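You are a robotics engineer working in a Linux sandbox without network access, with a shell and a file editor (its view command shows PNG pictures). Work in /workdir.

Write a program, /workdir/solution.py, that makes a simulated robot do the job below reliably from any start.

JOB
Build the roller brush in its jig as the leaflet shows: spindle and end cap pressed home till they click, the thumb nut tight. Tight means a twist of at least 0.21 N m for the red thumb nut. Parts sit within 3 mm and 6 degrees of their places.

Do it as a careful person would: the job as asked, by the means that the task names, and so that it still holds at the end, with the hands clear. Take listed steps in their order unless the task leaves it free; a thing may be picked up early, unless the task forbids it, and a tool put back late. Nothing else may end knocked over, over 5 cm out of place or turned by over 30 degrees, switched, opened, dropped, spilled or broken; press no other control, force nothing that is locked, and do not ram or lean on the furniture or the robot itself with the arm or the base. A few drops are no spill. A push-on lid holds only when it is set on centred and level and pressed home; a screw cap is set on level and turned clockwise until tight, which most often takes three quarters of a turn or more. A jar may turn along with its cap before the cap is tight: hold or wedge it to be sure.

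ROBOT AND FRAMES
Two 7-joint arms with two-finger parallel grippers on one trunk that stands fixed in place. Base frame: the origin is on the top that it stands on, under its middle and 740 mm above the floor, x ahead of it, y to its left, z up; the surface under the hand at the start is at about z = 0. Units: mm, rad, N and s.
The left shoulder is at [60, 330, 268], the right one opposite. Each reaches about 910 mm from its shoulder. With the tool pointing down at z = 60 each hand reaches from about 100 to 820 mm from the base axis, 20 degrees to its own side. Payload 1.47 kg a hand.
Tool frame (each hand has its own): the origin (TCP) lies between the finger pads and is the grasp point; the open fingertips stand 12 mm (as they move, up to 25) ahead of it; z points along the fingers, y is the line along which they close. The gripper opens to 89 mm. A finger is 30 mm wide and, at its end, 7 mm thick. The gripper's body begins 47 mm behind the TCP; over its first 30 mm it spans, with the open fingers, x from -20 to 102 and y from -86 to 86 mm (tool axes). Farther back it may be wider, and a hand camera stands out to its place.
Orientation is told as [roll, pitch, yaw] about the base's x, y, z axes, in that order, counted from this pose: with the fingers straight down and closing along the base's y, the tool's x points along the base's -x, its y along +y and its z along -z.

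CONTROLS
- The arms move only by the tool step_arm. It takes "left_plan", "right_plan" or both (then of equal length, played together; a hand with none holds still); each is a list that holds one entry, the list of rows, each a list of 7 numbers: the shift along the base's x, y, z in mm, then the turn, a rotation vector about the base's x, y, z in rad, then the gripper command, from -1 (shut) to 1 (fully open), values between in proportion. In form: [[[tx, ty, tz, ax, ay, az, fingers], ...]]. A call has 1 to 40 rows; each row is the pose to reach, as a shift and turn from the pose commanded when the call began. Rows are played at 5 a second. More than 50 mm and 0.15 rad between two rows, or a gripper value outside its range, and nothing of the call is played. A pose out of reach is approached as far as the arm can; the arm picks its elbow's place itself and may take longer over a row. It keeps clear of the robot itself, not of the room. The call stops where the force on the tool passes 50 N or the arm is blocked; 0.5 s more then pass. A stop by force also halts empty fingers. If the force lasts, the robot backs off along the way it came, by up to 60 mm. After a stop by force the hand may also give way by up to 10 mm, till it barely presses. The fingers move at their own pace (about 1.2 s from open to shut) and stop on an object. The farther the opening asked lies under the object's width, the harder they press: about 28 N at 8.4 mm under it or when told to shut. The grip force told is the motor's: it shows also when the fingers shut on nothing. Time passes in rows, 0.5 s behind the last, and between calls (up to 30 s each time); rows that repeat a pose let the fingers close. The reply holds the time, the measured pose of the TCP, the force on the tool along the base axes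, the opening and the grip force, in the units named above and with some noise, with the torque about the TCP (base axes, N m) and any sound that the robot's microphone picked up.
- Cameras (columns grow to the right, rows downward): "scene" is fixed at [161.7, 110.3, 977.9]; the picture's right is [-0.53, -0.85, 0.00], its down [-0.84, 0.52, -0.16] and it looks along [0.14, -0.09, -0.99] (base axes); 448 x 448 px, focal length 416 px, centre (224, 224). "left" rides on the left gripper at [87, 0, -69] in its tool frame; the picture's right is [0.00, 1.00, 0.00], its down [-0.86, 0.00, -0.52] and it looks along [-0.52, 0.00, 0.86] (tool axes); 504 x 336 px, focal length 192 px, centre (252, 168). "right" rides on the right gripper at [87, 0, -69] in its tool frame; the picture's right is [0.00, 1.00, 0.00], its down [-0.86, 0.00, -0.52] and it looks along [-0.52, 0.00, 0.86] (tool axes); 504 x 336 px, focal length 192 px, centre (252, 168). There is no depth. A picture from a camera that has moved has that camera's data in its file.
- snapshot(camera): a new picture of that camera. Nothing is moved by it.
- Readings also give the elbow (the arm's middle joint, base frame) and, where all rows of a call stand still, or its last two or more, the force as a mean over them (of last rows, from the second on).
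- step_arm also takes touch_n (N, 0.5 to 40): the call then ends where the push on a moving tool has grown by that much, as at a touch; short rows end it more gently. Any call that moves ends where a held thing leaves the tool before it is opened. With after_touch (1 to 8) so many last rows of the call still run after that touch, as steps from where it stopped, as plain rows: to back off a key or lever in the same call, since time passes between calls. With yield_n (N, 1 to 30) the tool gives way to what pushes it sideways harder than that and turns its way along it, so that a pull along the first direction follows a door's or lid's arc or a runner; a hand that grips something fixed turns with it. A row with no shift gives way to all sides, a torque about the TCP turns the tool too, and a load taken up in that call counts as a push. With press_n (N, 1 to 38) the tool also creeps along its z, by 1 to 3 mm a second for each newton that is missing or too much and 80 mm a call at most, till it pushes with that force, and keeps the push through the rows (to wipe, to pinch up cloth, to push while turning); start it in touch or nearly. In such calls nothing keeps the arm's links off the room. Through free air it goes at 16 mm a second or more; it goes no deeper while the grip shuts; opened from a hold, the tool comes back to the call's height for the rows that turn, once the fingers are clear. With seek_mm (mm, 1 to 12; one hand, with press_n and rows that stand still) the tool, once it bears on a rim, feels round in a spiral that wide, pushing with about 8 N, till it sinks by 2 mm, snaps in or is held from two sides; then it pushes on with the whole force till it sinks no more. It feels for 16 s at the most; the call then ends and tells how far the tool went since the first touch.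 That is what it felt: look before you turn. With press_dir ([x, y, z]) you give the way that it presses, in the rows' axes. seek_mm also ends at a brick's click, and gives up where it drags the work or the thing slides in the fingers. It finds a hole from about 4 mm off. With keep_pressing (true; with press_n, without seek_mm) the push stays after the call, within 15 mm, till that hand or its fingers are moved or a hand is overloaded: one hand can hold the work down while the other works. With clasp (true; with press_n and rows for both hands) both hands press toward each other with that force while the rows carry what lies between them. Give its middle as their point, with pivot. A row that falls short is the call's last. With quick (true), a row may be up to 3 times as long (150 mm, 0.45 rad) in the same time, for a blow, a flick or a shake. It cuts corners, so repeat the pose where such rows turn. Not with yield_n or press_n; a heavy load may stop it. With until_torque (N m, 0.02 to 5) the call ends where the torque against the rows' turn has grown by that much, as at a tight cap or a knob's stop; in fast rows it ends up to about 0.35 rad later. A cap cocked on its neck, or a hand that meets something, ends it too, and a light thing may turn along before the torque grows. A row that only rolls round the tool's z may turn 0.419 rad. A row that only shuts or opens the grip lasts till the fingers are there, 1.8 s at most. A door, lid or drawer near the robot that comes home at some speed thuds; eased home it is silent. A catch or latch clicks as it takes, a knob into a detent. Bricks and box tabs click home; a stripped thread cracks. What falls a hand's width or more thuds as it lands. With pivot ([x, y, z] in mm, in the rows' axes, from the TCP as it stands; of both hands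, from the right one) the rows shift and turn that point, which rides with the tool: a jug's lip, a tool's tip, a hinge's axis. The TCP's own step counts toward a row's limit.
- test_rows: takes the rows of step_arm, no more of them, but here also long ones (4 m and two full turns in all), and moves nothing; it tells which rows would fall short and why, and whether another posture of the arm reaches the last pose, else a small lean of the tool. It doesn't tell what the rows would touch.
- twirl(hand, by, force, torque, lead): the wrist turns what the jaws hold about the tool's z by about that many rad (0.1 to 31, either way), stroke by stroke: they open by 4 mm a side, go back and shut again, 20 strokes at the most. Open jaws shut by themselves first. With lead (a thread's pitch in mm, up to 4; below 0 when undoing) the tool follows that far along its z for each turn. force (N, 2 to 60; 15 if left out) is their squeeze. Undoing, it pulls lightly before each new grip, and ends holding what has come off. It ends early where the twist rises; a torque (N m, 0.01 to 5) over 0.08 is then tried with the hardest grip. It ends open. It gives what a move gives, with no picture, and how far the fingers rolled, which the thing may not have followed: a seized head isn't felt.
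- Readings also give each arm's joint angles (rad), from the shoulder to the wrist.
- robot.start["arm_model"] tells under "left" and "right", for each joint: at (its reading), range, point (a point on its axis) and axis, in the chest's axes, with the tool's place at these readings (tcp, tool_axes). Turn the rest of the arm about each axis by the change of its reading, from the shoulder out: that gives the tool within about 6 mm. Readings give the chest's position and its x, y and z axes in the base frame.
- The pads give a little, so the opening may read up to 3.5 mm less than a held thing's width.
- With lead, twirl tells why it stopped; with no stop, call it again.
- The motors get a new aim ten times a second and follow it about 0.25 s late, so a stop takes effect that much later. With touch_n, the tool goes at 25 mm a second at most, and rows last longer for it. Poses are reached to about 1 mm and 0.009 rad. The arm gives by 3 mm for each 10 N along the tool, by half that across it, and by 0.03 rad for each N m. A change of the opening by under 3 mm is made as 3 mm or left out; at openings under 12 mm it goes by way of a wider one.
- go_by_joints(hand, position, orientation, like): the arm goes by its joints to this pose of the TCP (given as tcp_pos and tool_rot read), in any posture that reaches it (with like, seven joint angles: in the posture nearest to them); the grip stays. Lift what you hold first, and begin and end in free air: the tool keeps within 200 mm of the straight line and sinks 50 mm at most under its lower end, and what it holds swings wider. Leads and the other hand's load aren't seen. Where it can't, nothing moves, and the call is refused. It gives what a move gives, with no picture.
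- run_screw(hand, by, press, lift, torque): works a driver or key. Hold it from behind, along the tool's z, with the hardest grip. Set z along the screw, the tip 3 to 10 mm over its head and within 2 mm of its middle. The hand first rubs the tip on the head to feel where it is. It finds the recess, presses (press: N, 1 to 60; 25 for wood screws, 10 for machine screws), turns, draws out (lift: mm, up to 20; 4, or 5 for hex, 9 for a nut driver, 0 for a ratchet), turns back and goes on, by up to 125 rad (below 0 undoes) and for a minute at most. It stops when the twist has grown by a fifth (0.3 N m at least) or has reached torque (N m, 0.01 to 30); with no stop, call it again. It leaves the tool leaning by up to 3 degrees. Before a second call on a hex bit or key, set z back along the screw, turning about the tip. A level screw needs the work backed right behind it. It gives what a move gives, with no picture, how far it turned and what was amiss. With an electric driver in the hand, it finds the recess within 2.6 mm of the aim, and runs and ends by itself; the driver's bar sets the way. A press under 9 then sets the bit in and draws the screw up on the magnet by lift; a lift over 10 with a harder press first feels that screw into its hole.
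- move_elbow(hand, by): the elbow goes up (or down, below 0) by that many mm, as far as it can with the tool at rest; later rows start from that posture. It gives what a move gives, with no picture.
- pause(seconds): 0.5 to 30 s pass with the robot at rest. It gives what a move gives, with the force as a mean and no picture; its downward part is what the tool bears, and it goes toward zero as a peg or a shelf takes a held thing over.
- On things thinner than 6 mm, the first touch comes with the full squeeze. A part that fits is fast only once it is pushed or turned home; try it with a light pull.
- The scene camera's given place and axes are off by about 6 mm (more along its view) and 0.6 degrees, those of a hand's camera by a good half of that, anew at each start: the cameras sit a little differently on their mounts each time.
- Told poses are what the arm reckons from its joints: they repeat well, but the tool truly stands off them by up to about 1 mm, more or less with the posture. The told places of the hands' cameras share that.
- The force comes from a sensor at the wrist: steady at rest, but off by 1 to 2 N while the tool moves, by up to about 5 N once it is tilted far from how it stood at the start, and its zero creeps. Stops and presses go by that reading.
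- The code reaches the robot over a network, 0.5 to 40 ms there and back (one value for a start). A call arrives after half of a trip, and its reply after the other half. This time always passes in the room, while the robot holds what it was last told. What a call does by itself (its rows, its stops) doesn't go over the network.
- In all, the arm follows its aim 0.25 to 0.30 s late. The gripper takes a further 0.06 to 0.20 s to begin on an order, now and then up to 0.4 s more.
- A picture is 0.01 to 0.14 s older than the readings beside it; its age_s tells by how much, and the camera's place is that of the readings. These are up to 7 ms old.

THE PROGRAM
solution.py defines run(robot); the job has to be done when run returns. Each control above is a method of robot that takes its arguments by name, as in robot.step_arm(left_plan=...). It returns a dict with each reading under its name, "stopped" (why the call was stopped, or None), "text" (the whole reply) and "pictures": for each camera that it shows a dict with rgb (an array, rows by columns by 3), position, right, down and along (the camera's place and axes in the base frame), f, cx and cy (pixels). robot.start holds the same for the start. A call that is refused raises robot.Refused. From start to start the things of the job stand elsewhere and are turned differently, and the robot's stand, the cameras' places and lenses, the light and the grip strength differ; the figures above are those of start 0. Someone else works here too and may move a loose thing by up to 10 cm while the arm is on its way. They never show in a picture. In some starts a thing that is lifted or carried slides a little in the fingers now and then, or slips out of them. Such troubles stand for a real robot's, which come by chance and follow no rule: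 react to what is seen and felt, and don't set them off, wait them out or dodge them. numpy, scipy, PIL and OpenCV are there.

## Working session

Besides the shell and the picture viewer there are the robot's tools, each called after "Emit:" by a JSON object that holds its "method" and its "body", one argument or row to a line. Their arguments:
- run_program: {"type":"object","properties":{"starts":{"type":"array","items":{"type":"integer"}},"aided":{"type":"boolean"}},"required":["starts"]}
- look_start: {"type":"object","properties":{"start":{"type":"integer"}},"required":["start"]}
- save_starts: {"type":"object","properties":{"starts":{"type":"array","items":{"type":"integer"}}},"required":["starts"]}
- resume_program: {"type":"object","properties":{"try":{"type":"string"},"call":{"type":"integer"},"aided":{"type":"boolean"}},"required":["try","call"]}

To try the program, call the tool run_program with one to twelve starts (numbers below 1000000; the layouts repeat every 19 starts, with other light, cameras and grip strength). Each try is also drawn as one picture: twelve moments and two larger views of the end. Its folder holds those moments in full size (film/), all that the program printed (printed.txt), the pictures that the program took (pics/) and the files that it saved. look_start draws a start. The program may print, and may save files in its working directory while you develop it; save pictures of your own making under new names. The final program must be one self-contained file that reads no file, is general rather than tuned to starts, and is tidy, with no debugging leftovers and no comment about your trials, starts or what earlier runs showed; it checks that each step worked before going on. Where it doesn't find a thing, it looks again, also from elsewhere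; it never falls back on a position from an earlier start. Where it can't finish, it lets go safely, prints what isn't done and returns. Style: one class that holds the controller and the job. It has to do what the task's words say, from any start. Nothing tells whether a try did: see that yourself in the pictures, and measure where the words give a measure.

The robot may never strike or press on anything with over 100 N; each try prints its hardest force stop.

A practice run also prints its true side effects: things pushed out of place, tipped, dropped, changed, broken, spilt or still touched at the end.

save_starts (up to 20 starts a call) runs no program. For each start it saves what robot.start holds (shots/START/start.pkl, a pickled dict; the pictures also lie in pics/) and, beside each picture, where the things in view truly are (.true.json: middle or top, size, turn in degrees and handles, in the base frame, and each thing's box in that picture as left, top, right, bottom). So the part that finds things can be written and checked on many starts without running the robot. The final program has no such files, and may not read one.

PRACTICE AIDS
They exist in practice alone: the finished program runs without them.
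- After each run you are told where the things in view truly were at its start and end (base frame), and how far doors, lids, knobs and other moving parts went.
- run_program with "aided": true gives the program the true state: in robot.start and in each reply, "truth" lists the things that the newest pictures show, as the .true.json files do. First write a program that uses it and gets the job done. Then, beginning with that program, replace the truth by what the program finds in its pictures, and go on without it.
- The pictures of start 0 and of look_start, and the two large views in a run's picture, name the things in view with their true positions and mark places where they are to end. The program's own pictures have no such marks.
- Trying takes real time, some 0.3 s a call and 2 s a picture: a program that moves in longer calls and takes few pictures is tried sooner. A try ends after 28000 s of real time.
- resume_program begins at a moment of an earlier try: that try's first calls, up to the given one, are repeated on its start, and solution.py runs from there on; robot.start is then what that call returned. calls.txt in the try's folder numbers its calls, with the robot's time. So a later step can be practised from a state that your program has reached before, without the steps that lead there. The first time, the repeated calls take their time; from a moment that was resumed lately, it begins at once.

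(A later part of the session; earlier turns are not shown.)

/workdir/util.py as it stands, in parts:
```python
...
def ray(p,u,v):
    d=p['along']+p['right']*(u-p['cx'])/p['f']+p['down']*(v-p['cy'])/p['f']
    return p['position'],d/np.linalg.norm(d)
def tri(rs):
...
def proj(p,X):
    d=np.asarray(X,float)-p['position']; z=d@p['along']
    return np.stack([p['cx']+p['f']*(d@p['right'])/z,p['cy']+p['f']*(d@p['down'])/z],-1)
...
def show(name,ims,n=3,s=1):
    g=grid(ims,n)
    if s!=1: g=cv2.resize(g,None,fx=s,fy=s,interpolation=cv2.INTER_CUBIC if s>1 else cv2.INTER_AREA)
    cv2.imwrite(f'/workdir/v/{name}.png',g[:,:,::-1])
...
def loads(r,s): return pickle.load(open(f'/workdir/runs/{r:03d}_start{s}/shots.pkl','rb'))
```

Emit:
{"method": "run_program", "body": {
  "starts": [0,1,2,3,4,5,6,7,8],
  "aided": true
}}

```text
start 0: the program ran to its end; ended at 29 s after 22 calls; force stops 0; side effects: none; picture: runs/015_start0/film.png
truly, at the start (base frame, mm): guard disc middle [509.0, 32.0, 4.0], turned -91.0 degrees; green bristle ring middle [210.0, -161.0, 10.0], turned 121.0 degrees; brush spacer middle [122.0, 50.0, 5.0], turned 31.0 degrees; blue bristle ring middle [432.0, -10.0, 10.0], turned 158.0 degrees; brush spacer middle [225.0, -298.0, 5.0], turned 105.0 degrees; orange fin ring middle [118.0, 208.0, 10.0], turned -170.0 degrees; brush spacer middle [267.0, 118.0, 5.0], turned -105.0 degrees; blue bristle ring middle [427.0, 127.0, 10.0], turned 174.0 degrees; brush spacer middle [510.0, -108.0, 5.0], turned -174.0 degrees; green bristle ring middle [320.0, 285.0, 10.0], turned 32.0 degrees; guard disc middle [274.0, 17.0, 4.0], turned 4.0 degrees; ball bearing middle [381.0, -149.0, 40.0], turned -103.0 degrees; brush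 spindle middle [367.0, -207.0, 112.0], turned -103.0 degrees; red thumb nut middle [270.0, -84.0, 6.0], turned 127.0 degrees; black end cap middle [131.0, -209.0, 10.0], turned 51.0 degrees; spindle block middle [373.0, -183.0, 21.0], turned -103.0 degrees
truly, at the end (base frame, mm): guard disc middle [509.0, 32.0, 4.0], turned -91.0 degrees; green bristle ring middle [210.0, -161.0, 10.0], turned 121.0 degrees; brush spacer middle [122.0, 50.0, 5.0], turned 31.0 degrees; blue bristle ring middle [432.0, -10.0, 10.0], turned 158.0 degrees; brush spacer middle [225.0, -298.0, 5.0], turned 105.0 degrees; orange fin ring middle [118.0, 208.0, 10.0], turned -170.0 degrees; brush spacer middle [267.0, 118.0, 5.0], turned -105.0 degrees; blue bristle ring middle [427.0, 127.0, 10.0], turned 174.0 degrees; brush spacer middle [510.0, -108.0, 5.0], turned -174.0 degrees; green bristle ring middle [320.0, 285.0, 10.0], turned 32.0 degrees; guard disc middle [274.0, 17.0, 4.0], turned 4.0 degrees; ball bearing middle [381.0, -149.0, 40.0], turned -103.0 degrees; brush spindle middle [367.0, -207.0, 112.0], turned -103.0 degrees; red thumb nut middle [270.0, -84.0, 6.0], turned 127.0 degrees; black end cap middle [131.0, -209.0, 10.0], turned 51.0 degrees; dip tube middle [408.0, -350.0, 71.0], turned -90.0 degrees

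start 1: the program ran to its end; ended at 33 s after 22 calls; force stops 0; side effects: none; picture: runs/015_start1/film.png
truly, at the start (base frame, mm): guard disc middle [269.0, 216.0, 4.0], turned 66.0 degrees; brush spacer middle [445.0, -161.0, 5.0], turned 17.0 degrees; blue bristle ring middle [185.0, 312.0, 10.0], turned -96.0 degrees; brush spacer middle [155.0, 224.0, 5.0], turned 139.0 degrees; orange fin ring middle [396.0, 195.0, 10.0], turned -1.0 degrees; brush spacer middle [233.0, 36.0, 5.0], turned -124.0 degrees; blue bristle ring middle [391.0, 401.0, 10.0], turned 94.0 degrees; brush spacer middle [264.0, -81.0, 5.0], turned -117.0 degrees; green bristle ring middle [303.0, 372.0, 10.0], turned -11.0 degrees; guard disc middle [416.0, 54.0, 4.0], turned 47.0 degrees; ball bearing middle [353.0, -33.0, 40.0], turned -92.0 degrees; brush spindle middle [350.0, -93.0, 112.0], turned -92.0 degrees; black end cap middle [205.0, -51.0, 10.0], turned 79.0 degrees; roller brush leaflet middle [600.0, 32.0, 133.0], turned -93.0 degrees; spindle block middle [351.0, -68.0, 21.0], turned -92.0 degrees; dip tube middle [472.0, -250.0, 71.0], turned -90.0 degrees
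truly, at the end (base frame, mm): guard disc middle [269.0, 216.0, 4.0], turned 66.0 degrees; green bristle ring middle [37.0, 203.0, 10.0], turned -142.0 degrees; brush spacer middle [445.0, -161.0, 5.0], turned 17.0 degrees; blue bristle ring middle [185.0, 312.0, 10.0], turned -96.0 degrees; brush spacer middle [155.0, 224.0, 5.0], turned 139.0 degrees; orange fin ring middle [396.0, 195.0, 10.0], turned -1.0 degrees; brush spacer middle [233.0, 36.0, 5.0], turned -124.0 degrees; blue bristle ring middle [391.0, 401.0, 10.0], turned 94.0 degrees; brush spacer middle [264.0, -81.0, 5.0], turned -117.0 degrees; green bristle ring middle [303.0, 372.0, 10.0], turned -11.0 degrees; guard disc middle [416.0, 54.0, 4.0], turned 47.0 degrees; ball bearing middle [353.0, -33.0, 40.0], turned -92.0 degrees; brush spindle middle [350.0, -93.0, 112.0], turned -92.0 degrees; red thumb nut middle [99.0, 112.0, 6.0], turned 10.0 degrees; black end cap middle [205.0, -51.0, 10.0], turned 79.0 degrees; green bottle middle [370.0, -340.0, 61.0], turned -90.0 degrees

start 2: the program ran to its end; ended at 28 s after 22 calls; force stops 0; side effects: none; picture: runs/015_start2/film.png
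truly, at the start (base frame, mm): guard disc middle [263.0, 64.0, 4.0], turned -144.0 degrees; green bristle ring middle [321.0, 282.0, 10.0], turned 74.0 degrees; brush spacer middle [290.0, -90.0, 5.0], turned 62.0 degrees; blue bristle ring middle [326.0, 168.0, 10.0], turned 40.0 degrees; brush spacer middle [168.0, -21.0, 5.0], turned 152.0 degrees; orange fin ring middle [417.0, 168.0, 10.0], turned 68.0 degrees; brush spacer middle [287.0, -277.0, 5.0], turned 132.0 degrees; brush spacer middle [356.0, -123.0, 5.0], turned -136.0 degrees; green bristle ring middle [446.0, 274.0, 10.0], turned 74.0 degrees; guard disc middle [483.0, 12.0, 4.0], turned 72.0 degrees; ball bearing middle [430.0, -178.0, 40.0], turned -90.0 degrees; brush spindle middle [430.0, -238.0, 112.0], turned -90.0 degrees; red thumb nut middle [463.0, -63.0, 6.0], turned -54.0 degrees; black end cap middle [258.0, -187.0, 10.0], turned -27.0 degrees; dip tube middle [408.0, -350.0, 71.0], turned -90.0 degrees; dip tube middle [465.0, -350.0, 71.0], turned -90.0 degrees
truly, at the end (base frame, mm): guard disc middle [263.0, 64.0, 4.0], turned -144.0 degrees; green bristle ring middle [321.0, 282.0, 10.0], turned 74.0 degrees; brush spacer middle [290.0, -90.0, 5.0], turned 62.0 degrees; blue bristle ring middle [326.0, 168.0, 10.0], turned 40.0 degrees; brush spacer middle [168.0, -21.0, 5.0], turned 152.0 degrees; orange fin ring middle [417.0, 168.0, 10.0], turned 68.0 degrees; brush spacer middle [287.0, -277.0, 5.0], turned 132.0 degrees; blue bristle ring middle [106.0, 178.0, 10.0], turned -112.0 degrees; brush spacer middle [356.0, -123.0, 5.0], turned -136.0 degrees; green bristle ring middle [446.0, 274.0, 10.0], turned 74.0 degrees; guard disc middle [483.0, 12.0, 4.0], turned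 72.0 degrees; ball bearing middle [430.0, -178.0, 40.0], turned -90.0 degrees; brush spindle middle [430.0, -238.0, 112.0], turned -90.0 degrees; red thumb nut middle [463.0, -63.0, 6.0], turned -54.0 degrees; black end cap middle [258.0, -187.0, 10.0], turned -27.0 degrees; dip tube middle [408.0, -350.0, 71.0], turned -90.0 degrees

start 3: the program ran to its end; ended at 32 s after 22 calls; force stops 0; side effects: none; picture: runs/015_start3/film.png
truly, at the start (base frame, mm): guard disc middle [107.0, 189.0, 4.0], turned 105.0 degrees; green bristle ring middle [247.0, 484.0, 10.0], turned -125.0 degrees; brush spacer middle [220.0, 25.0, 5.0], turned 15.0 degrees; blue bristle ring middle [421.0, 303.0, 10.0], turned 52.0 degrees; brush spacer middle [438.0, 135.0, 5.0], turned -152.0 degrees; orange fin ring middle [514.0, 315.0, 10.0], turned 17.0 degrees; brush spacer middle [419.0, 193.0, 5.0], turned 153.0 degrees; blue bristle ring middle [513.0, 181.0, 10.0], turned -137.0 degrees; brush spacer middle [335.0, 315.0, 5.0], turned -166.0 degrees; green bristle ring middle [329.0, 443.0, 10.0], turned -98.0 degrees; guard disc middle [517.0, 73.0, 4.0], turned 87.0 degrees; ball bearing middle [455.0, -16.0, 40.0], turned -79.0 degrees; brush spindle middle [466.0, -75.0, 112.0], turned -79.0 degrees; red thumb nut middle [340.0, -54.0, 6.0], turned 121.0 degrees; black end cap middle [282.0, 57.0, 10.0], turned 1.0 degrees; spindle block middle [462.0, -50.0, 21.0], turned -79.0 degrees
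truly, at the end (base frame, mm): guard disc middle [107.0, 189.0, 4.0], turned 105.0 degrees; green bristle ring middle [247.0, 484.0, 10.0], turned -125.0 degrees; brush spacer middle [220.0, 25.0, 5.0], turned 15.0 degrees; blue bristle ring middle [421.0, 303.0, 10.0], turned 52.0 degrees; brush spacer middle [438.0, 135.0, 5.0], turned -152.0 degrees; orange fin ring middle [514.0, 315.0, 10.0], turned 17.0 degrees; brush spacer middle [419.0, 193.0, 5.0], turned 153.0 degrees; blue bristle ring middle [513.0, 181.0, 10.0], turned -137.0 degrees; brush spacer middle [335.0, 315.0, 5.0], turned -166.0 degrees; green bristle ring middle [329.0, 443.0, 10.0], turned -98.0 degrees; guard disc middle [517.0, 73.0, 4.0], turned 87.0 degrees; ball bearing middle [455.0, -16.0, 40.0], turned -79.0 degrees; brush spindle middle [466.0, -75.0, 112.0], turned -79.0 degrees; red thumb nut middle [340.0, -54.0, 6.0], turned 121.0 degrees; black end cap middle [282.0, 57.0, 10.0], turned 1.0 degrees; blue neck ring middle [255.0, -404.0, 5.0], turned -90.0 degrees

start 4: the program ran to its end; ended at 32 s after 22 calls; force stops 0; side effects: none; picture: runs/015_start4/film.png
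truly, at the start (base frame, mm): guard disc middle [391.0, 324.0, 4.0], turned -33.0 degrees; green bristle ring middle [61.0, 76.0, 10.0], turned 180.0 degrees; brush spacer middle [154.0, 193.0, 5.0], turned -177.0 degrees; blue bristle ring middle [201.0, 483.0, 10.0], turned 49.0 degrees; brush spacer middle [210.0, 291.0, 5.0], turned -19.0 degrees; orange fin ring middle [480.0, 431.0, 10.0], turned -157.0 degrees; brush spacer middle [79.0, 170.0, 5.0], turned 149.0 degrees; blue bristle ring middle [172.0, 87.0, 10.0], turned 93.0 degrees; brush spacer middle [132.0, 0.0, 5.0], turned -4.0 degrees; green bristle ring middle [217.0, 392.0, 10.0], turned -31.0 degrees; guard disc middle [343.0, 74.0, 4.0], turned -11.0 degrees; ball bearing middle [323.0, -23.0, 40.0], turned -93.0 degrees; brush spindle middle [320.0, -83.0, 112.0], turned -93.0 degrees; red thumb nut middle [371.0, 199.0, 6.0], turned 30.0 degrees; black end cap middle [314.0, 159.0, 10.0], turned -91.0 degrees; dip tube middle [422.0, -200.0, 71.0], turned -90.0 degrees
truly, at the end (base frame, mm): guard disc middle [391.0, 324.0, 4.0], turned -33.0 degrees; green bristle ring middle [61.0, 76.0, 10.0], turned 180.0 degrees; brush spacer middle [154.0, 193.0, 5.0], turned -177.0 degrees; blue bristle ring middle [201.0, 483.0, 10.0], turned 49.0 degrees; brush spacer middle [210.0, 291.0, 5.0], turned -19.0 degrees; orange fin ring middle [480.0, 431.0, 10.0], turned -157.0 degrees; brush spacer middle [79.0, 170.0, 5.0], turned 149.0 degrees; blue bristle ring middle [172.0, 87.0, 10.0], turned 93.0 degrees; brush spacer middle [132.0, 0.0, 5.0], turned -4.0 degrees; green bristle ring middle [217.0, 392.0, 10.0], turned -31.0 degrees; guard disc middle [343.0, 74.0, 4.0], turned -11.0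 degrees; ball bearing middle [323.0, -23.0, 40.0], turned -93.0 degrees; brush spindle middle [320.0, -83.0, 112.0], turned -93.0 degrees; red thumb nut middle [371.0, 199.0, 6.0], turned 30.0 degrees; black end cap middle [314.0, 159.0, 10.0], turned -91.0 degrees; sprayer leaflet middle [569.0, -500.0, 133.0], turned -90.0 degrees

start 5: the program ran to its end; ended at 32 s after 22 calls; force stops 0; side effects: none; picture: runs/015_start5/film.png
truly, at the start (base frame, mm): guard disc middle [421.0, 442.0, 4.0], turned 151.0 degrees; green bristle ring middle [304.0, 458.0, 10.0], turned -169.0 degrees; brush spacer middle [322.0, 71.0, 5.0], turned 97.0 degrees; blue bristle ring middle [99.0, 167.0, 10.0], turned 12.0 degrees; brush spacer middle [296.0, -11.0, 5.0], turned 178.0 degrees; orange fin ring middle [346.0, 188.0, 10.0], turned 22.0 degrees; brush spacer middle [342.0, 284.0, 5.0], turned -118.0 degrees; blue bristle ring middle [206.0, 256.0, 10.0], turned -122.0 degrees; brush spacer middle [118.0, -37.0, 5.0], turned 70.0 degrees; green bristle ring middle [231.0, 24.0, 10.0], turned 81.0 degrees; ball bearing middle [370.0, -5.0, 40.0], turned -90.0 degrees; brush spindle middle [370.0, -65.0, 112.0], turned -90.0 degrees; red thumb nut middle [119.0, 58.0, 6.0], turned 120.0 degrees; black end cap middle [164.0, -189.0, 10.0], turned 121.0 degrees; dip tube middle [422.0, -200.0, 71.0], turned -90.0 degrees; sprayer leaflet middle [569.0, -500.0, 133.0], turned -90.0 degrees
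truly, at the end (base frame, mm): guard disc middle [421.0, 442.0, 4.0], turned 151.0 degrees; green bristle ring middle [304.0, 458.0, 10.0], turned -169.0 degrees; brush spacer middle [322.0, 71.0, 5.0], turned 97.0 degrees; blue bristle ring middle [99.0, 167.0, 10.0], turned 12.0 degrees; brush spacer middle [296.0, -11.0, 5.0], turned 178.0 degrees; orange fin ring middle [346.0, 188.0, 10.0], turned 22.0 degrees; brush spacer middle [342.0, 284.0, 5.0], turned -118.0 degrees; blue bristle ring middle [206.0, 256.0, 10.0], turned -122.0 degrees; brush spacer middle [118.0, -37.0, 5.0], turned 70.0 degrees; green bristle ring middle [231.0, 24.0, 10.0], turned 81.0 degrees; guard disc middle [164.0, 417.0, 4.0], turned 45.0 degrees; ball bearing middle [370.0, -5.0, 40.0], turned -90.0 degrees; brush spindle middle [370.0, -65.0, 112.0], turned -90.0 degrees; red thumb nut middle [119.0, 58.0, 6.0], turned 120.0 degrees; black end cap middle [164.0, -189.0, 10.0], turned 121.0 degrees; sprayer leaflet middle [569.0, -500.0, 133.0], turned -90.0 degrees

start 6: the program ran to its end; ended at 26 s after 22 calls; force stops 0; side effects: none; picture: runs/015_start6/film.png
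truly, at the start (base frame, mm): guard disc middle [453.0, 391.0, 4.0], turned -74.0 degrees; green bristle ring middle [317.0, -4.0, 10.0], turned -34.0 degrees; brush spacer middle [416.0, 58.0, 5.0], turned 162.0 degrees; blue bristle ring middle [331.0, 327.0, 10.0], turned -3.0 degrees; brush spacer middle [335.0, -111.0, 5.0], turned -5.0 degrees; orange fin ring middle [253.0, 344.0, 10.0], turned -83.0 degrees; brush spacer middle [251.0, -194.0, 5.0], turned 163.0 degrees; blue bristle ring middle [334.0, 243.0, 10.0], turned 4.0 degrees; brush spacer middle [168.0, -19.0, 5.0], turned -120.0 degrees; green bristle ring middle [426.0, 287.0, 10.0], turned -34.0 degrees; guard disc middle [429.0, 154.0, 4.0], turned 54.0 degrees; ball bearing middle [478.0, -57.0, 40.0], turned -90.0 degrees; brush spindle middle [478.0, -117.0, 112.0], turned -90.0 degrees; red thumb nut middle [396.0, -47.0, 6.0], turned 85.0 degrees; black end cap middle [484.0, 78.0, 10.0], turned 34.0 degrees; dip tube middle [465.0, -250.0, 71.0], turned -90.0 degrees
truly, at the end (base frame, mm): guard disc middle [453.0, 391.0, 4.0], turned -74.0 degrees; green bristle ring middle [317.0, -4.0, 10.0], turned -34.0 degrees; brush spacer middle [416.0, 58.0, 5.0], turned 162.0 degrees; blue bristle ring middle [331.0, 327.0, 10.0], turned -3.0 degrees; brush spacer middle [335.0, -111.0, 5.0], turned -5.0 degrees; orange fin ring middle [253.0, 344.0, 10.0], turned -83.0 degrees; brush spacer middle [251.0, -194.0, 5.0], turned 163.0 degrees; blue bristle ring middle [334.0, 243.0, 10.0], turned 4.0 degrees; brush spacer middle [168.0, -19.0, 5.0], turned -120.0 degrees; green bristle ring middle [426.0, 287.0, 10.0], turned -34.0 degrees; guard disc middle [429.0, 154.0, 4.0], turned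 54.0 degrees; ball bearing middle [478.0, -57.0, 40.0], turned -90.0 degrees; brush spindle middle [478.0, -117.0, 112.0], turned -90.0 degrees; red thumb nut middle [396.0, -47.0, 6.0], turned 85.0 degrees; black end cap middle [484.0, 78.0, 10.0], turned 34.0 degrees; blue bottle middle [340.0, -340.0, 61.0], turned -90.0 degrees

start 7: the program ran to its end; ended at 34 s after 22 calls; force stops 0; side effects: none; picture: runs/015_start7/film.png
truly, at the start (base frame, mm): guard disc middle [348.0, 385.0, 4.0], turned -115.0 degrees; green bristle ring middle [201.0, 36.0, 10.0], turned -105.0 degrees; brush spacer middle [164.0, 280.0, 5.0], turned -104.0 degrees; blue bristle ring middle [482.0, 445.0, 10.0], turned -55.0 degrees; brush spacer middle [417.0, -13.0, 5.0], turned 45.0 degrees; orange fin ring middle [392.0, 160.0, 10.0], turned -30.0 degrees; brush spacer middle [223.0, 151.0, 5.0], turned -68.0 degrees; blue bristle ring middle [256.0, 226.0, 10.0], turned 172.0 degrees; brush spacer middle [142.0, 193.0, 5.0], turned 145.0 degrees; green bristle ring middle [254.0, 309.0, 10.0], turned -109.0 degrees; guard disc middle [316.0, -10.0, 4.0], turned 116.0 degrees; ball bearing middle [409.0, -81.0, 40.0], turned -85.0 degrees; brush spindle middle [414.0, -141.0, 112.0], turned -85.0 degrees; black end cap middle [533.0, -158.0, 10.0], turned 54.0 degrees; roller brush leaflet middle [598.0, 114.0, 133.0], turned -88.0 degrees; dip tube middle [472.0, -250.0, 71.0], turned -90.0 degrees
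truly, at the end (base frame, mm): guard disc middle [348.0, 385.0, 4.0], turned -115.0 degrees; green bristle ring middle [201.0, 36.0, 10.0], turned -105.0 degrees; brush spacer middle [164.0, 280.0, 5.0], turned -104.0 degrees; blue bristle ring middle [482.0, 445.0, 10.0], turned -55.0 degrees; brush spacer middle [417.0, -13.0, 5.0], turned 45.0 degrees; orange fin ring middle [392.0, 160.0, 10.0], turned -30.0 degrees; brush spacer middle [223.0, 151.0, 5.0], turned -68.0 degrees; blue bristle ring middle [256.0, 226.0, 10.0], turned 172.0 degrees; brush spacer middle [142.0, 193.0, 5.0], turned 145.0 degrees; green bristle ring middle [254.0, 309.0, 10.0], turned -109.0 degrees; guard disc middle [316.0, -10.0, 4.0], turned 116.0 degrees; ball bearing middle [409.0, -81.0, 40.0], turned -85.0 degrees; brush spindle middle [414.0, -141.0, 112.0], turned -85.0 degrees; red thumb nut middle [75.0, 3.0, 6.0], turned -176.0 degrees; black end cap middle [533.0, -158.0, 10.0], turned 54.0 degrees; green bottle middle [370.0, -340.0, 61.0], turned -90.0 degrees

start 8: the program ran to its end; ended at 32 s after 22 calls; force stops 0; side effects: none; picture: runs/015_start8/film.png
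truly, at the start (base frame, mm): guard disc middle [443.0, 387.0, 4.0], turned 178.0 degrees; blue bristle ring middle [253.0, 220.0, 10.0], turned 80.0 degrees; brush spacer middle [381.0, 21.0, 5.0], turned 70.0 degrees; orange fin ring middle [338.0, 95.0, 10.0], turned -90.0 degrees; brush spacer middle [423.0, 169.0, 5.0], turned -32.0 degrees; blue bristle ring middle [125.0, 242.0, 10.0], turned -26.0 degrees; brush spacer middle [237.0, 58.0, 5.0], turned 119.0 degrees; green bristle ring middle [304.0, 351.0, 10.0], turned 87.0 degrees; guard disc middle [499.0, 228.0, 4.0], turned -78.0 degrees; ball bearing middle [480.0, 52.0, 40.0], turned -83.0 degrees; brush spindle middle [488.0, -8.0, 112.0], turned -83.0 degrees; red thumb nut middle [513.0, 127.0, 6.0], turned 54.0 degrees; black end cap middle [420.0, 269.0, 10.0], turned 151.0 degrees; dip tube middle [465.0, -150.0, 71.0], turned -90.0 degrees; dip tube middle [408.0, -150.0, 71.0], turned -90.0 degrees; dip tube middle [522.0, -150.0, 71.0], turned -90.0 degrees
truly, at the end (base frame, mm): guard disc middle [443.0, 387.0, 4.0], turned 178.0 degrees; green bristle ring middle [120.0, 142.0, 10.0], turned 145.0 degrees; brush spacer middle [117.0, -59.0, 5.0], turned -113.0 degrees; blue bristle ring middle [253.0, 220.0, 10.0], turned 80.0 degrees; brush spacer middle [381.0, 21.0, 5.0], turned 70.0 degrees; orange fin ring middle [338.0, 95.0, 10.0], turned -90.0 degrees; brush spacer middle [423.0, 169.0, 5.0], turned -32.0 degrees; blue bristle ring middle [125.0, 242.0, 10.0], turned -26.0 degrees; brush spacer middle [237.0, 58.0, 5.0], turned 119.0 degrees; green bristle ring middle [304.0, 351.0, 10.0], turned 87.0 degrees; guard disc middle [499.0, 228.0, 4.0], turned -78.0 degrees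; ball bearing middle [480.0, 52.0, 40.0], turned -83.0 degrees; brush spindle middle [488.0, -8.0, 112.0], turned -83.0 degrees; red thumb nut middle [513.0, 127.0, 6.0], turned 54.0 degrees; black end cap middle [420.0, 269.0, 10.0], turned 151.0 degrees; blue neck ring middle [255.0, -354.0, 5.0], turned -90.0 degrees
```

Emit:
{"method": "run_program", "body": {
  "starts": [9,10,11,12,13,14,15,16,17,18],
  "aided": true
}}

```text
start 9: the program ran to its end; ended at 32 s after 22 calls; force stops 0; side effects: none; picture: runs/016_start9/film.png
truly, at the start (base frame, mm): guard disc middle [321.0, 521.0, 4.0], turned 153.0 degrees; green bristle ring middle [108.0, 449.0, 10.0], turned -16.0 degrees; brush spacer middle [417.0, 79.0, 5.0], turned -146.0 degrees; blue bristle ring middle [197.0, 474.0, 10.0], turned 178.0 degrees; brush spacer middle [32.0, 148.0, 5.0], turned 180.0 degrees; orange fin ring middle [340.0, 434.0, 10.0], turned 173.0 degrees; brush spacer middle [283.0, -126.0, 5.0], turned 152.0 degrees; blue bristle ring middle [342.0, 174.0, 10.0], turned -5.0 degrees; brush spacer middle [150.0, 41.0, 5.0], turned -90.0 degrees; green bristle ring middle [320.0, 276.0, 10.0], turned -150.0 degrees; guard disc middle [202.0, -85.0, 4.0], turned -159.0 degrees; ball bearing middle [370.0, -5.0, 40.0], turned -90.0 degrees; brush spindle middle [370.0, -65.0, 112.0], turned -90.0 degrees; red thumb nut middle [273.0, -24.0, 6.0], turned 134.0 degrees; black end cap middle [212.0, 25.0, 10.0], turned -180.0 degrees; dip tube middle [422.0, -200.0, 71.0], turned -90.0 degrees
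truly, at the end (base frame, mm): guard disc middle [321.0, 521.0, 4.0], turned 153.0 degrees; green bristle ring middle [108.0, 449.0, 10.0], turned -16.0 degrees; brush spacer middle [417.0, 79.0, 5.0], turned -146.0 degrees; blue bristle ring middle [197.0, 474.0, 10.0], turned 178.0 degrees; brush spacer middle [32.0, 148.0, 5.0], turned 180.0 degrees; orange fin ring middle [340.0, 434.0, 10.0], turned 173.0 degrees; brush spacer middle [283.0, -126.0, 5.0], turned 152.0 degrees; blue bristle ring middle [342.0, 174.0, 10.0], turned -5.0 degrees; brush spacer middle [150.0, 41.0, 5.0], turned -90.0 degrees; green bristle ring middle [320.0, 276.0, 10.0], turned -150.0 degrees; guard disc middle [202.0, -85.0, 4.0], turned -159.0 degrees; ball bearing middle [370.0, -5.0, 40.0], turned -90.0 degrees; brush spindle middle [370.0, -65.0, 112.0], turned -90.0 degrees; red thumb nut middle [273.0, -24.0, 6.0], turned 134.0 degrees; black end cap middle [212.0, 25.0, 10.0], turned -180.0 degrees; sprayer leaflet middle [569.0, -500.0, 133.0], turned -90.0 degrees

start 10: the program ran to its end; ended at 25 s after 22 calls; force stops 0; side effects: none; picture: runs/016_start10/film.png
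truly, at the start (base frame, mm): guard disc middle [425.0, 158.0, 4.0], turned -114.0 degrees; green bristle ring middle [532.0, 319.0, 10.0], turned 170.0 degrees; brush spacer middle [347.0, -120.0, 5.0], turned -153.0 degrees; blue bristle ring middle [202.0, 199.0, 10.0], turned 176.0 degrees; brush spacer middle [292.0, -87.0, 5.0], turned -85.0 degrees; orange fin ring middle [273.0, 349.0, 10.0], turned -102.0 degrees; brush spacer middle [439.0, 76.0, 5.0], turned 62.0 degrees; blue bristle ring middle [336.0, 223.0, 10.0], turned 24.0 degrees; brush spacer middle [223.0, -75.0, 5.0], turned -6.0 degrees; green bristle ring middle [289.0, 6.0, 10.0], turned 170.0 degrees; guard disc middle [284.0, 98.0, 4.0], turned 8.0 degrees; ball bearing middle [503.0, -88.0, 40.0], turned -102.0 degrees; brush spindle middle [490.0, -147.0, 112.0], turned -102.0 degrees; red thumb nut middle [160.0, 48.0, 6.0], turned 107.0 degrees; black end cap middle [329.0, -175.0, 10.0], turned 171.0 degrees; dip tube middle [408.0, -350.0, 71.0], turned -90.0 degrees
truly, at the end (base frame, mm): guard disc middle [425.0, 158.0, 4.0], turned -114.0 degrees; green bristle ring middle [532.0, 319.0, 10.0], turned 170.0 degrees; brush spacer middle [347.0, -120.0, 5.0], turned -153.0 degrees; blue bristle ring middle [202.0, 199.0, 10.0], turned 176.0 degrees; brush spacer middle [292.0, -87.0, 5.0], turned -85.0 degrees; orange fin ring middle [273.0, 349.0, 10.0], turned -102.0 degrees; brush spacer middle [439.0, 76.0, 5.0], turned 62.0 degrees; blue bristle ring middle [336.0, 223.0, 10.0], turned 24.0 degrees; brush spacer middle [223.0, -75.0, 5.0], turned -6.0 degrees; green bristle ring middle [289.0, 6.0, 10.0], turned 170.0 degrees; guard disc middle [284.0, 98.0, 4.0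], turned 8.0 degrees; ball bearing middle [503.0, -88.0, 40.0], turned -102.0 degrees; brush spindle middle [490.0, -147.0, 112.0], turned -102.0 degrees; red thumb nut middle [160.0, 48.0, 6.0], turned 107.0 degrees; black end cap middle [329.0, -175.0, 10.0], turned 171.0 degrees; dip tube middle [408.0, -350.0, 71.0], turned -90.0 degrees

start 11: the program ran to its end; ended at 27 s after 22 calls; force stops 0; side effects: none; picture: runs/016_start11/film.png
truly, at the start (base frame, mm): guard disc middle [400.0, 60.0, 4.0], turned 79.0 degrees; green bristle ring middle [324.0, 281.0, 10.0], turned 65.0 degrees; brush spacer middle [69.0, -241.0, 5.0], turned -147.0 degrees; blue bristle ring middle [23.0, 183.0, 10.0], turned 2.0 degrees; brush spacer middle [261.0, -142.0, 5.0], turned -36.0 degrees; orange fin ring middle [327.0, 423.0, 10.0], turned -7.0 degrees; brush spacer middle [434.0, -236.0, 5.0], turned -82.0 degrees; blue bristle ring middle [218.0, 109.0, 10.0], turned 123.0 degrees; brush spacer middle [116.0, 60.0, 5.0], turned -26.0 degrees; green bristle ring middle [359.0, 173.0, 10.0], turned 173.0 degrees; guard disc middle [327.0, -63.0, 4.0], turned -24.0 degrees; ball bearing middle [420.0, -105.0, 40.0], turned -90.0 degrees; brush spindle middle [420.0, -165.0, 112.0], turned -90.0 degrees; red thumb nut middle [206.0, -169.0, 6.0], turned -149.0 degrees; black end cap middle [321.0, -189.0, 10.0], turned -84.0 degrees; dip tube middle [415.0, -300.0, 71.0], turned -90.0 degrees
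truly, at the end (base frame, mm): guard disc middle [400.0, 60.0, 4.0], turned 79.0 degrees; green bristle ring middle [324.0, 281.0, 10.0], turned 65.0 degrees; brush spacer middle [69.0, -241.0, 5.0], turned -147.0 degrees; blue bristle ring middle [23.0, 183.0, 10.0], turned 2.0 degrees; brush spacer middle [261.0, -142.0, 5.0], turned -36.0 degrees; orange fin ring middle [327.0, 423.0, 10.0], turned -7.0 degrees; brush spacer middle [434.0, -236.0, 5.0], turned -82.0 degrees; blue bristle ring middle [218.0, 109.0, 10.0], turned 123.0 degrees; brush spacer middle [116.0, 60.0, 5.0], turned -26.0 degrees; green bristle ring middle [359.0, 173.0, 10.0], turned 173.0 degrees; guard disc middle [327.0, -63.0, 4.0], turned -24.0 degrees; ball bearing middle [420.0, -105.0, 40.0], turned -90.0 degrees; brush spindle middle [420.0, -165.0, 112.0], turned -90.0 degrees; red thumb nut middle [206.0, -169.0, 6.0], turned -149.0 degrees; black end cap middle [321.0, -189.0, 10.0], turned -84.0 degrees; blue bottle middle [290.0, -390.0, 61.0], turned -90.0 degrees

start 12: the program ran to its end; ended at 29 s after 22 calls; force stops 0; side effects: none; picture: runs/016_start12/film.png
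truly, at the start (base frame, mm): guard disc middle [520.0, 240.0, 4.0], turned -173.0 degrees; green bristle ring middle [442.0, 132.0, 10.0], turned -48.0 degrees; brush spacer middle [288.0, -205.0, 5.0], turned -36.0 degrees; blue bristle ring middle [296.0, 56.0, 10.0], turned 4.0 degrees; brush spacer middle [146.0, -268.0, 5.0], turned -175.0 degrees; orange fin ring middle [246.0, 195.0, 10.0], turned 170.0 degrees; brush spacer middle [163.0, -17.0, 5.0], turned -148.0 degrees; blue bristle ring middle [251.0, -38.0, 10.0], turned 105.0 degrees; brush spacer middle [347.0, -232.0, 5.0], turned -65.0 degrees; green bristle ring middle [479.0, -65.0, 10.0], turned -1.0 degrees; guard disc middle [470.0, 33.0, 4.0], turned 59.0 degrees; ball bearing middle [470.0, -155.0, 40.0], turned -90.0 degrees; brush spindle middle [470.0, -215.0, 112.0], turned -90.0 degrees; red thumb nut middle [195.0, -194.0, 6.0], turned 26.0 degrees; black end cap middle [187.0, 52.0, 10.0], turned 99.0 degrees; dip tube middle [408.0, -350.0, 71.0], turned -90.0 degrees
truly, at the end (base frame, mm): guard disc middle [520.0, 240.0, 4.0], turned -173.0 degrees; green bristle ring middle [442.0, 132.0, 10.0], turned -48.0 degrees; brush spacer middle [288.0, -205.0, 5.0], turned -36.0 degrees; blue bristle ring middle [296.0, 56.0, 10.0], turned 4.0 degrees; brush spacer middle [146.0, -268.0, 5.0], turned -175.0 degrees; orange fin ring middle [246.0, 195.0, 10.0], turned 170.0 degrees; brush spacer middle [163.0, -17.0, 5.0], turned -148.0 degrees; blue bristle ring middle [251.0, -38.0, 10.0], turned 105.0 degrees; brush spacer middle [347.0, -232.0, 5.0], turned -65.0 degrees; green bristle ring middle [479.0, -65.0, 10.0], turned -1.0 degrees; guard disc middle [470.0, 33.0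, 4.0], turned 59.0 degrees; ball bearing middle [470.0, -155.0, 40.0], turned -90.0 degrees; brush spindle middle [470.0, -215.0, 112.0], turned -90.0 degrees; red thumb nut middle [195.0, -194.0, 6.0], turned 26.0 degrees; black end cap middle [187.0, 52.0, 10.0], turned 99.0 degrees; dip tube middle [408.0, -350.0, 71.0], turned -90.0 degrees

start 13: the program ran to its end; ended at 28 s after 22 calls; force stops 0; side effects: none; picture: runs/016_start13/film.png
truly, at the start (base frame, mm): guard disc middle [442.0, 136.0, 4.0], turned -135.0 degrees; green bristle ring middle [79.0, 97.0, 10.0], turned -170.0 degrees; brush spacer middle [425.0, -233.0, 5.0], turned 87.0 degrees; blue bristle ring middle [306.0, 145.0, 10.0], turned 8.0 degrees; brush spacer middle [233.0, -30.0, 5.0], turned -4.0 degrees; orange fin ring middle [351.0, 51.0, 10.0], turned 146.0 degrees; brush spacer middle [480.0, 5.0, 5.0], turned 84.0 degrees; blue bristle ring middle [209.0, -200.0, 10.0], turned -3.0 degrees; brush spacer middle [67.0, -194.0, 5.0], turned 129.0 degrees; green bristle ring middle [272.0, 300.0, 10.0], turned -51.0 degrees; guard disc middle [316.0, -146.0, 4.0], turned 158.0 degrees; ball bearing middle [409.0, -77.0, 40.0], turned -70.0 degrees; brush spindle middle [429.0, -133.0, 112.0], turned -70.0 degrees; red thumb nut middle [181.0, -342.0, 6.0], turned -150.0 degrees; black end cap middle [443.0, -322.0, 10.0], turned 109.0 degrees; spindle block middle [421.0, -110.0, 21.0], turned -70.0 degrees
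truly, at the end (base frame, mm): guard disc middle [442.0, 136.0, 4.0], turned -135.0 degrees; green bristle ring middle [79.0, 97.0, 10.0], turned -170.0 degrees; brush spacer middle [425.0, -233.0, 5.0], turned 87.0 degrees; blue bristle ring middle [306.0, 145.0, 10.0], turned 8.0 degrees; brush spacer middle [233.0, -30.0, 5.0], turned -4.0 degrees; orange fin ring middle [351.0, 51.0, 10.0], turned 146.0 degrees; brush spacer middle [480.0, 5.0, 5.0], turned 84.0 degrees; blue bristle ring middle [209.0, -200.0, 10.0], turned -3.0 degrees; brush spacer middle [67.0, -194.0, 5.0], turned 129.0 degrees; green bristle ring middle [272.0, 300.0, 10.0], turned -51.0 degrees; guard disc middle [316.0, -146.0, 4.0], turned 158.0 degrees; ball bearing middle [409.0, -77.0, 40.0], turned -70.0 degrees; brush spindle middle [429.0, -133.0, 112.0], turned -70.0 degrees; red thumb nut middle [181.0, -342.0, 6.0], turned -150.0 degrees; black end cap middle [443.0, -322.0, 10.0], turned 109.0 degrees; dip tube middle [358.0, -400.0, 71.0], turned -90.0 degrees

start 14: the program ran to its end; ended at 32 s after 22 calls; force stops 0; side effects: none; picture: runs/016_start14/film.png
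truly, at the start (base frame, mm): guard disc middle [143.0, 619.0, 4.0], turned -66.0 degrees; green bristle ring middle [173.0, 439.0, 10.0], turned -109.0 degrees; brush spacer middle [135.0, 143.0, 5.0], turned -64.0 degrees; blue bristle ring middle [385.0, 421.0, 10.0], turned 134.0 degrees; brush spacer middle [476.0, 275.0, 5.0], turned 102.0 degrees; orange fin ring middle [269.0, 496.0, 10.0], turned 81.0 degrees; brush spacer middle [231.0, 206.0, 5.0], turned 20.0 degrees; blue bristle ring middle [481.0, 382.0, 10.0], turned -69.0 degrees; brush spacer middle [493.0, 211.0, 5.0], turned 106.0 degrees; green bristle ring middle [551.0, 604.0, 10.0], turned -111.0 degrees; guard disc middle [429.0, 577.0, 4.0], turned 109.0 degrees; ball bearing middle [361.0, 109.0, 40.0], turned -103.0 degrees; brush spindle middle [348.0, 50.0, 112.0], turned -103.0 degrees; red thumb nut middle [182.0, 212.0, 6.0], turned -2.0 degrees; black end cap middle [261.0, 342.0, 10.0], turned 24.0 degrees; dip tube middle [465.0, -50.0, 71.0], turned -90.0 degrees
truly, at the end (base frame, mm): guard disc middle [143.0, 619.0, 4.0], turned -66.0 degrees; green bristle ring middle [173.0, 439.0, 10.0], turned -109.0 degrees; brush spacer middle [135.0, 143.0, 5.0], turned -64.0 degrees; blue bristle ring middle [385.0, 421.0, 10.0], turned 134.0 degrees; brush spacer middle [476.0, 275.0, 5.0], turned 102.0 degrees; orange fin ring middle [269.0, 496.0, 10.0], turned 81.0 degrees; brush spacer middle [231.0, 206.0, 5.0], turned 20.0 degrees; blue bristle ring middle [481.0, 382.0, 10.0], turned -69.0 degrees; brush spacer middle [493.0, 211.0, 5.0], turned 106.0 degrees; green bristle ring middle [551.0, 604.0, 10.0], turned -111.0 degrees; guard disc middle [429.0, 577.0,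 4.0], turned 109.0 degrees; ball bearing middle [361.0, 109.0, 40.0], turned -103.0 degrees; brush spindle middle [348.0, 50.0, 112.0], turned -103.0 degrees; red thumb nut middle [182.0, 212.0, 6.0], turned -2.0 degrees; black end cap middle [261.0, 342.0, 10.0], turned 24.0 degrees; peg board middle [410.0, -595.0, 26.0], turned -90.0 degrees

start 15: the program ran to its end; ended at 27 s after 22 calls; force stops 0; side effects: none; picture: runs/016_start15/film.png
truly, at the start (base frame, mm): guard disc middle [430.0, 85.0, 4.0], turned 54.0 degrees; green bristle ring middle [367.0, -92.0, 10.0], turned 35.0 degrees; brush spacer middle [468.0, -74.0, 5.0], turned 97.0 degrees; blue bristle ring middle [188.0, 165.0, 10.0], turned -107.0 degrees; brush spacer middle [367.0, -264.0, 5.0], turned 44.0 degrees; orange fin ring middle [368.0, 262.0, 10.0], turned 5.0 degrees; brush spacer middle [320.0, -184.0, 5.0], turned 112.0 degrees; blue bristle ring middle [285.0, 116.0, 10.0], turned -92.0 degrees; brush spacer middle [205.0, -207.0, 5.0], turned -164.0 degrees; green bristle ring middle [502.0, 278.0, 10.0], turned -44.0 degrees; guard disc middle [490.0, 2.0, 4.0], turned 83.0 degrees; ball bearing middle [445.0, -200.0, 40.0], turned -80.0 degrees; brush spindle middle [456.0, -259.0, 112.0], turned -80.0 degrees; dip tube middle [408.0, -350.0, 71.0], turned -90.0 degrees; dip tube middle [465.0, -350.0, 71.0], turned -90.0 degrees; spindle block middle [451.0, -234.0, 21.0], turned -80.0 degrees
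truly, at the end (base frame, mm): guard disc middle [430.0, 85.0, 4.0], turned 54.0 degrees; green bristle ring middle [367.0, -92.0, 10.0], turned 35.0 degrees; brush spacer middle [468.0, -74.0, 5.0], turned 97.0 degrees; blue bristle ring middle [188.0, 165.0, 10.0], turned -107.0 degrees; brush spacer middle [367.0, -264.0, 5.0], turned 44.0 degrees; orange fin ring middle [368.0, 262.0, 10.0], turned 5.0 degrees; brush spacer middle [320.0, -184.0, 5.0], turned 112.0 degrees; blue bristle ring middle [285.0, 116.0, 10.0], turned -92.0 degrees; brush spacer middle [205.0, -207.0, 5.0], turned -164.0 degrees; green bristle ring middle [502.0, 278.0, 10.0], turned -44.0 degrees; guard disc middle [490.0, 2.0, 4.0], turned 83.0 degrees; ball bearing middle [445.0, -200.0, 40.0], turned -80.0 degrees; brush spindle middle [456.0, -259.0, 112.0], turned -80.0 degrees; red thumb nut middle [167.0, -96.0, 6.0], turned 73.0 degrees; black end cap middle [166.0, -4.0, 10.0], turned 4.0 degrees; dip tube middle [408.0, -350.0, 71.0], turned -90.0 degrees

start 16: the program ran to its end; ended at 32 s after 22 calls; force stops 0; side effects: none; picture: runs/016_start16/film.png
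truly, at the start (base frame, mm): guard disc middle [484.0, 405.0, 4.0], turned -23.0 degrees; green bristle ring middle [280.0, 404.0, 10.0], turned 56.0 degrees; brush spacer middle [203.0, 363.0, 5.0], turned 52.0 degrees; blue bristle ring middle [520.0, 483.0, 10.0], turned -90.0 degrees; brush spacer middle [303.0, 312.0, 5.0], turned -108.0 degrees; orange fin ring middle [448.0, 314.0, 10.0], turned -165.0 degrees; brush spacer middle [284.0, 108.0, 5.0], turned 32.0 degrees; blue bristle ring middle [275.0, 241.0, 10.0], turned -103.0 degrees; brush spacer middle [258.0, 16.0, 5.0], turned -170.0 degrees; green bristle ring middle [465.0, 141.0, 10.0], turned -75.0 degrees; guard disc middle [368.0, 43.0, 4.0], turned 63.0 degrees; ball bearing middle [483.0, -50.0, 40.0], turned -106.0 degrees; brush spindle middle [466.0, -108.0, 112.0], turned -106.0 degrees; black end cap middle [368.0, -39.0, 10.0], turned 86.0 degrees; dip tube middle [465.0, -200.0, 71.0], turned -90.0 degrees; dip tube middle [408.0, -200.0, 71.0], turned -90.0 degrees
truly, at the end (base frame, mm): guard disc middle [484.0, 405.0, 4.0], turned -23.0 degrees; green bristle ring middle [280.0, 404.0, 10.0], turned 56.0 degrees; brush spacer middle [203.0, 363.0, 5.0], turned 52.0 degrees; blue bristle ring middle [520.0, 483.0, 10.0], turned -90.0 degrees; brush spacer middle [303.0, 312.0, 5.0], turned -108.0 degrees; orange fin ring middle [448.0, 314.0, 10.0], turned -165.0 degrees; brush spacer middle [284.0, 108.0, 5.0], turned 32.0 degrees; blue bristle ring middle [275.0, 241.0, 10.0], turned -103.0 degrees; brush spacer middle [258.0, 16.0, 5.0], turned -170.0 degrees; green bristle ring middle [465.0, 141.0, 10.0], turned -75.0 degrees; guard disc middle [368.0, 43.0, 4.0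], turned 63.0 degrees; ball bearing middle [483.0, -50.0, 40.0], turned -106.0 degrees; brush spindle middle [466.0, -108.0, 112.0], turned -106.0 degrees; red thumb nut middle [184.0, -40.0, 6.0], turned -55.0 degrees; black end cap middle [368.0, -39.0, 10.0], turned 86.0 degrees; blue neck ring middle [255.0, -404.0, 5.0], turned -90.0 degrees

start 17: the program ran to its end; ended at 27 s after 22 calls; force stops 0; side effects: none; picture: runs/016_start17/film.png
truly, at the start (base frame, mm): guard disc middle [340.0, 302.0, 4.0], turned 46.0 degrees; green bristle ring middle [143.0, 68.0, 10.0], turned -52.0 degrees; brush spacer middle [460.0, 23.0, 5.0], turned -158.0 degrees; blue bristle ring middle [51.0, 143.0, 10.0], turned -124.0 degrees; brush spacer middle [270.0, -285.0, 5.0], turned -155.0 degrees; orange fin ring middle [431.0, 158.0, 10.0], turned -113.0 degrees; brush spacer middle [346.0, -280.0, 5.0], turned 47.0 degrees; blue bristle ring middle [234.0, -149.0, 10.0], turned 91.0 degrees; brush spacer middle [246.0, -59.0, 5.0], turned 8.0 degrees; green bristle ring middle [262.0, 126.0, 10.0], turned -138.0 degrees; guard disc middle [133.0, -86.0, 4.0], turned -114.0 degrees; ball bearing middle [453.0, -139.0, 40.0], turned -87.0 degrees; brush spindle middle [456.0, -199.0, 112.0], turned -87.0 degrees; red thumb nut middle [328.0, 57.0, 6.0], turned -3.0 degrees; black end cap middle [157.0, -188.0, 10.0], turned -34.0 degrees; dip tube middle [358.0, -400.0, 71.0], turned -90.0 degrees
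truly, at the end (base frame, mm): guard disc middle [340.0, 302.0, 4.0], turned 46.0 degrees; green bristle ring middle [143.0, 68.0, 10.0], turned -52.0 degrees; brush spacer middle [460.0, 23.0, 5.0], turned -158.0 degrees; blue bristle ring middle [51.0, 143.0, 10.0], turned -124.0 degrees; brush spacer middle [270.0, -285.0, 5.0], turned -155.0 degrees; orange fin ring middle [431.0, 158.0, 10.0], turned -113.0 degrees; brush spacer middle [346.0, -280.0, 5.0], turned 47.0 degrees; blue bristle ring middle [234.0, -149.0, 10.0], turned 91.0 degrees; brush spacer middle [246.0, -59.0, 5.0], turned 8.0 degrees; green bristle ring middle [262.0, 126.0, 10.0], turned -138.0 degrees; guard disc middle [133.0, -86.0, 4.0], turned -114.0 degrees; ball bearing middle [453.0, -139.0, 40.0], turned -87.0 degrees; brush spindle middle [456.0, -199.0, 112.0], turned -87.0 degrees; red thumb nut middle [328.0, 57.0, 6.0], turned -3.0 degrees; black end cap middle [157.0, -188.0, 10.0], turned -34.0 degrees; dip tube middle [358.0, -400.0, 71.0], turned -90.0 degrees

start 18: the program ran to its end; ended at 34 s after 22 calls; force stops 0; side effects: none; picture: runs/016_start18/film.png
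truly, at the start (base frame, mm): guard disc middle [281.0, 257.0, 4.0], turned 5.0 degrees; green bristle ring middle [142.0, 238.0, 10.0], turned 172.0 degrees; brush spacer middle [231.0, 99.0, 5.0], turned 111.0 degrees; blue bristle ring middle [282.0, 475.0, 10.0], turned -100.0 degrees; brush spacer middle [143.0, 171.0, 5.0], turned -9.0 degrees; orange fin ring middle [414.0, 188.0, 10.0], turned -77.0 degrees; brush spacer middle [436.0, -24.0, 5.0], turned 50.0 degrees; blue bristle ring middle [539.0, 387.0, 10.0], turned 151.0 degrees; green bristle ring middle [451.0, 286.0, 10.0], turned -125.0 degrees; guard disc middle [202.0, 13.0, 4.0], turned 118.0 degrees; ball bearing middle [354.0, -108.0, 40.0], turned -91.0 degrees; brush spindle middle [353.0, -168.0, 112.0], turned -91.0 degrees; red thumb nut middle [405.0, 65.0, 6.0], turned -2.0 degrees; black end cap middle [233.0, 166.0, 10.0], turned 93.0 degrees; roller brush leaflet middle [619.0, 110.0, 133.0], turned -90.0 degrees; spindle block middle [354.0, -143.0, 21.0], turned -91.0 degrees
truly, at the end (base frame, mm): guard disc middle [281.0, 257.0, 4.0], turned 5.0 degrees; green bristle ring middle [142.0, 238.0, 10.0], turned 172.0 degrees; brush spacer middle [231.0, 99.0, 5.0], turned 111.0 degrees; blue bristle ring middle [282.0, 475.0, 10.0], turned -100.0 degrees; brush spacer middle [143.0, 171.0, 5.0], turned -9.0 degrees; orange fin ring middle [414.0, 188.0, 10.0], turned -77.0 degrees; brush spacer middle [436.0, -24.0, 5.0], turned 50.0 degrees; blue bristle ring middle [539.0, 387.0, 10.0], turned 151.0 degrees; brush spacer middle [186.0, -132.0, 5.0], turned 52.0 degrees; green bristle ring middle [451.0, 286.0, 10.0], turned -125.0 degrees; guard disc middle [202.0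, 13.0, 4.0], turned 118.0 degrees; ball bearing middle [354.0, -108.0, 40.0], turned -91.0 degrees; brush spindle middle [353.0, -168.0, 112.0], turned -91.0 degrees; red thumb nut middle [405.0, 65.0, 6.0], turned -2.0 degrees; black end cap middle [233.0, 166.0, 10.0], turned 93.0 degrees; green bottle middle [370.0, -340.0, 61.0], turned -90.0 degrees
```

```bash
cd /workdir && cat >> util.py <<'EOF'
def survey(s): return loads(15 if s<9 else 16,s)
def true_of(S):
    out={}
    for s in S:
        t=s['truth']; t=t['things'] if isinstance(t,dict) else t
        for x in t: out[(x['name'],tuple(x['centre']))]=x
    return list(out.values())
EOF
cat > m3.py <<'EOF'
from util import *
import warnings; warnings.simplefilter('ignore')
ims=[]
for s in range(19):
    S=survey(s); st=[]
    X,Y=np.meshgrid(np.arange(680,-60,-3.),np.arange(700,-460,-3.),indexing='ij')
    P=np.dstack([X,Y,0*X+5])
    best=np.full(X.shape,1e9); out=np.zeros(X.shape+(3,),np.uint8)
    for sh in S:
        p=sh['pic']; q=proj(p,P).astype(np.float32)
        ok=(q[...,0]>0)&(q[...,0]<503)&(q[...,1]>0)&((q[...,1]<195)|((q[...,1]<300)&(abs(q[...,0]-252)<60)))&((P-p['position'])@p['along']>0)
        im=cv2.remap(p['rgb'],q[...,0]-.5,q[...,1]-.5,cv2.INTER_LINEAR)
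        d=np.where(ok,np.linalg.norm(P-p['position'],axis=2),1e9); m=d<best; out[m]=im[m]; best[m]=d[m]
    cv2.putText(out,str(s),(5,20),0,.7,(255,255,0),2); ims.append(out)
show('a',ims,4)
EOF
python3 m3.py; python3 -c "
from util import *
S=survey(7); print(type(S[0]['truth']), len(S[0]['truth'])); print(sorted(set(t['name'] for s in range(19) for t in true_of(survey(s)))))"
```

```text
<class 'list'> 16
['ball bearing', 'black end cap', 'blue bottle', 'blue bristle ring', 'blue neck ring', 'brush spacer', 'brush spindle', 'dip tube', 'green bottle', 'green bristle ring', 'guard disc', 'orange fin ring', 'peg board', 'red thumb nut', 'roller brush leaflet', 'spindle block', 'sprayer leaflet']
```

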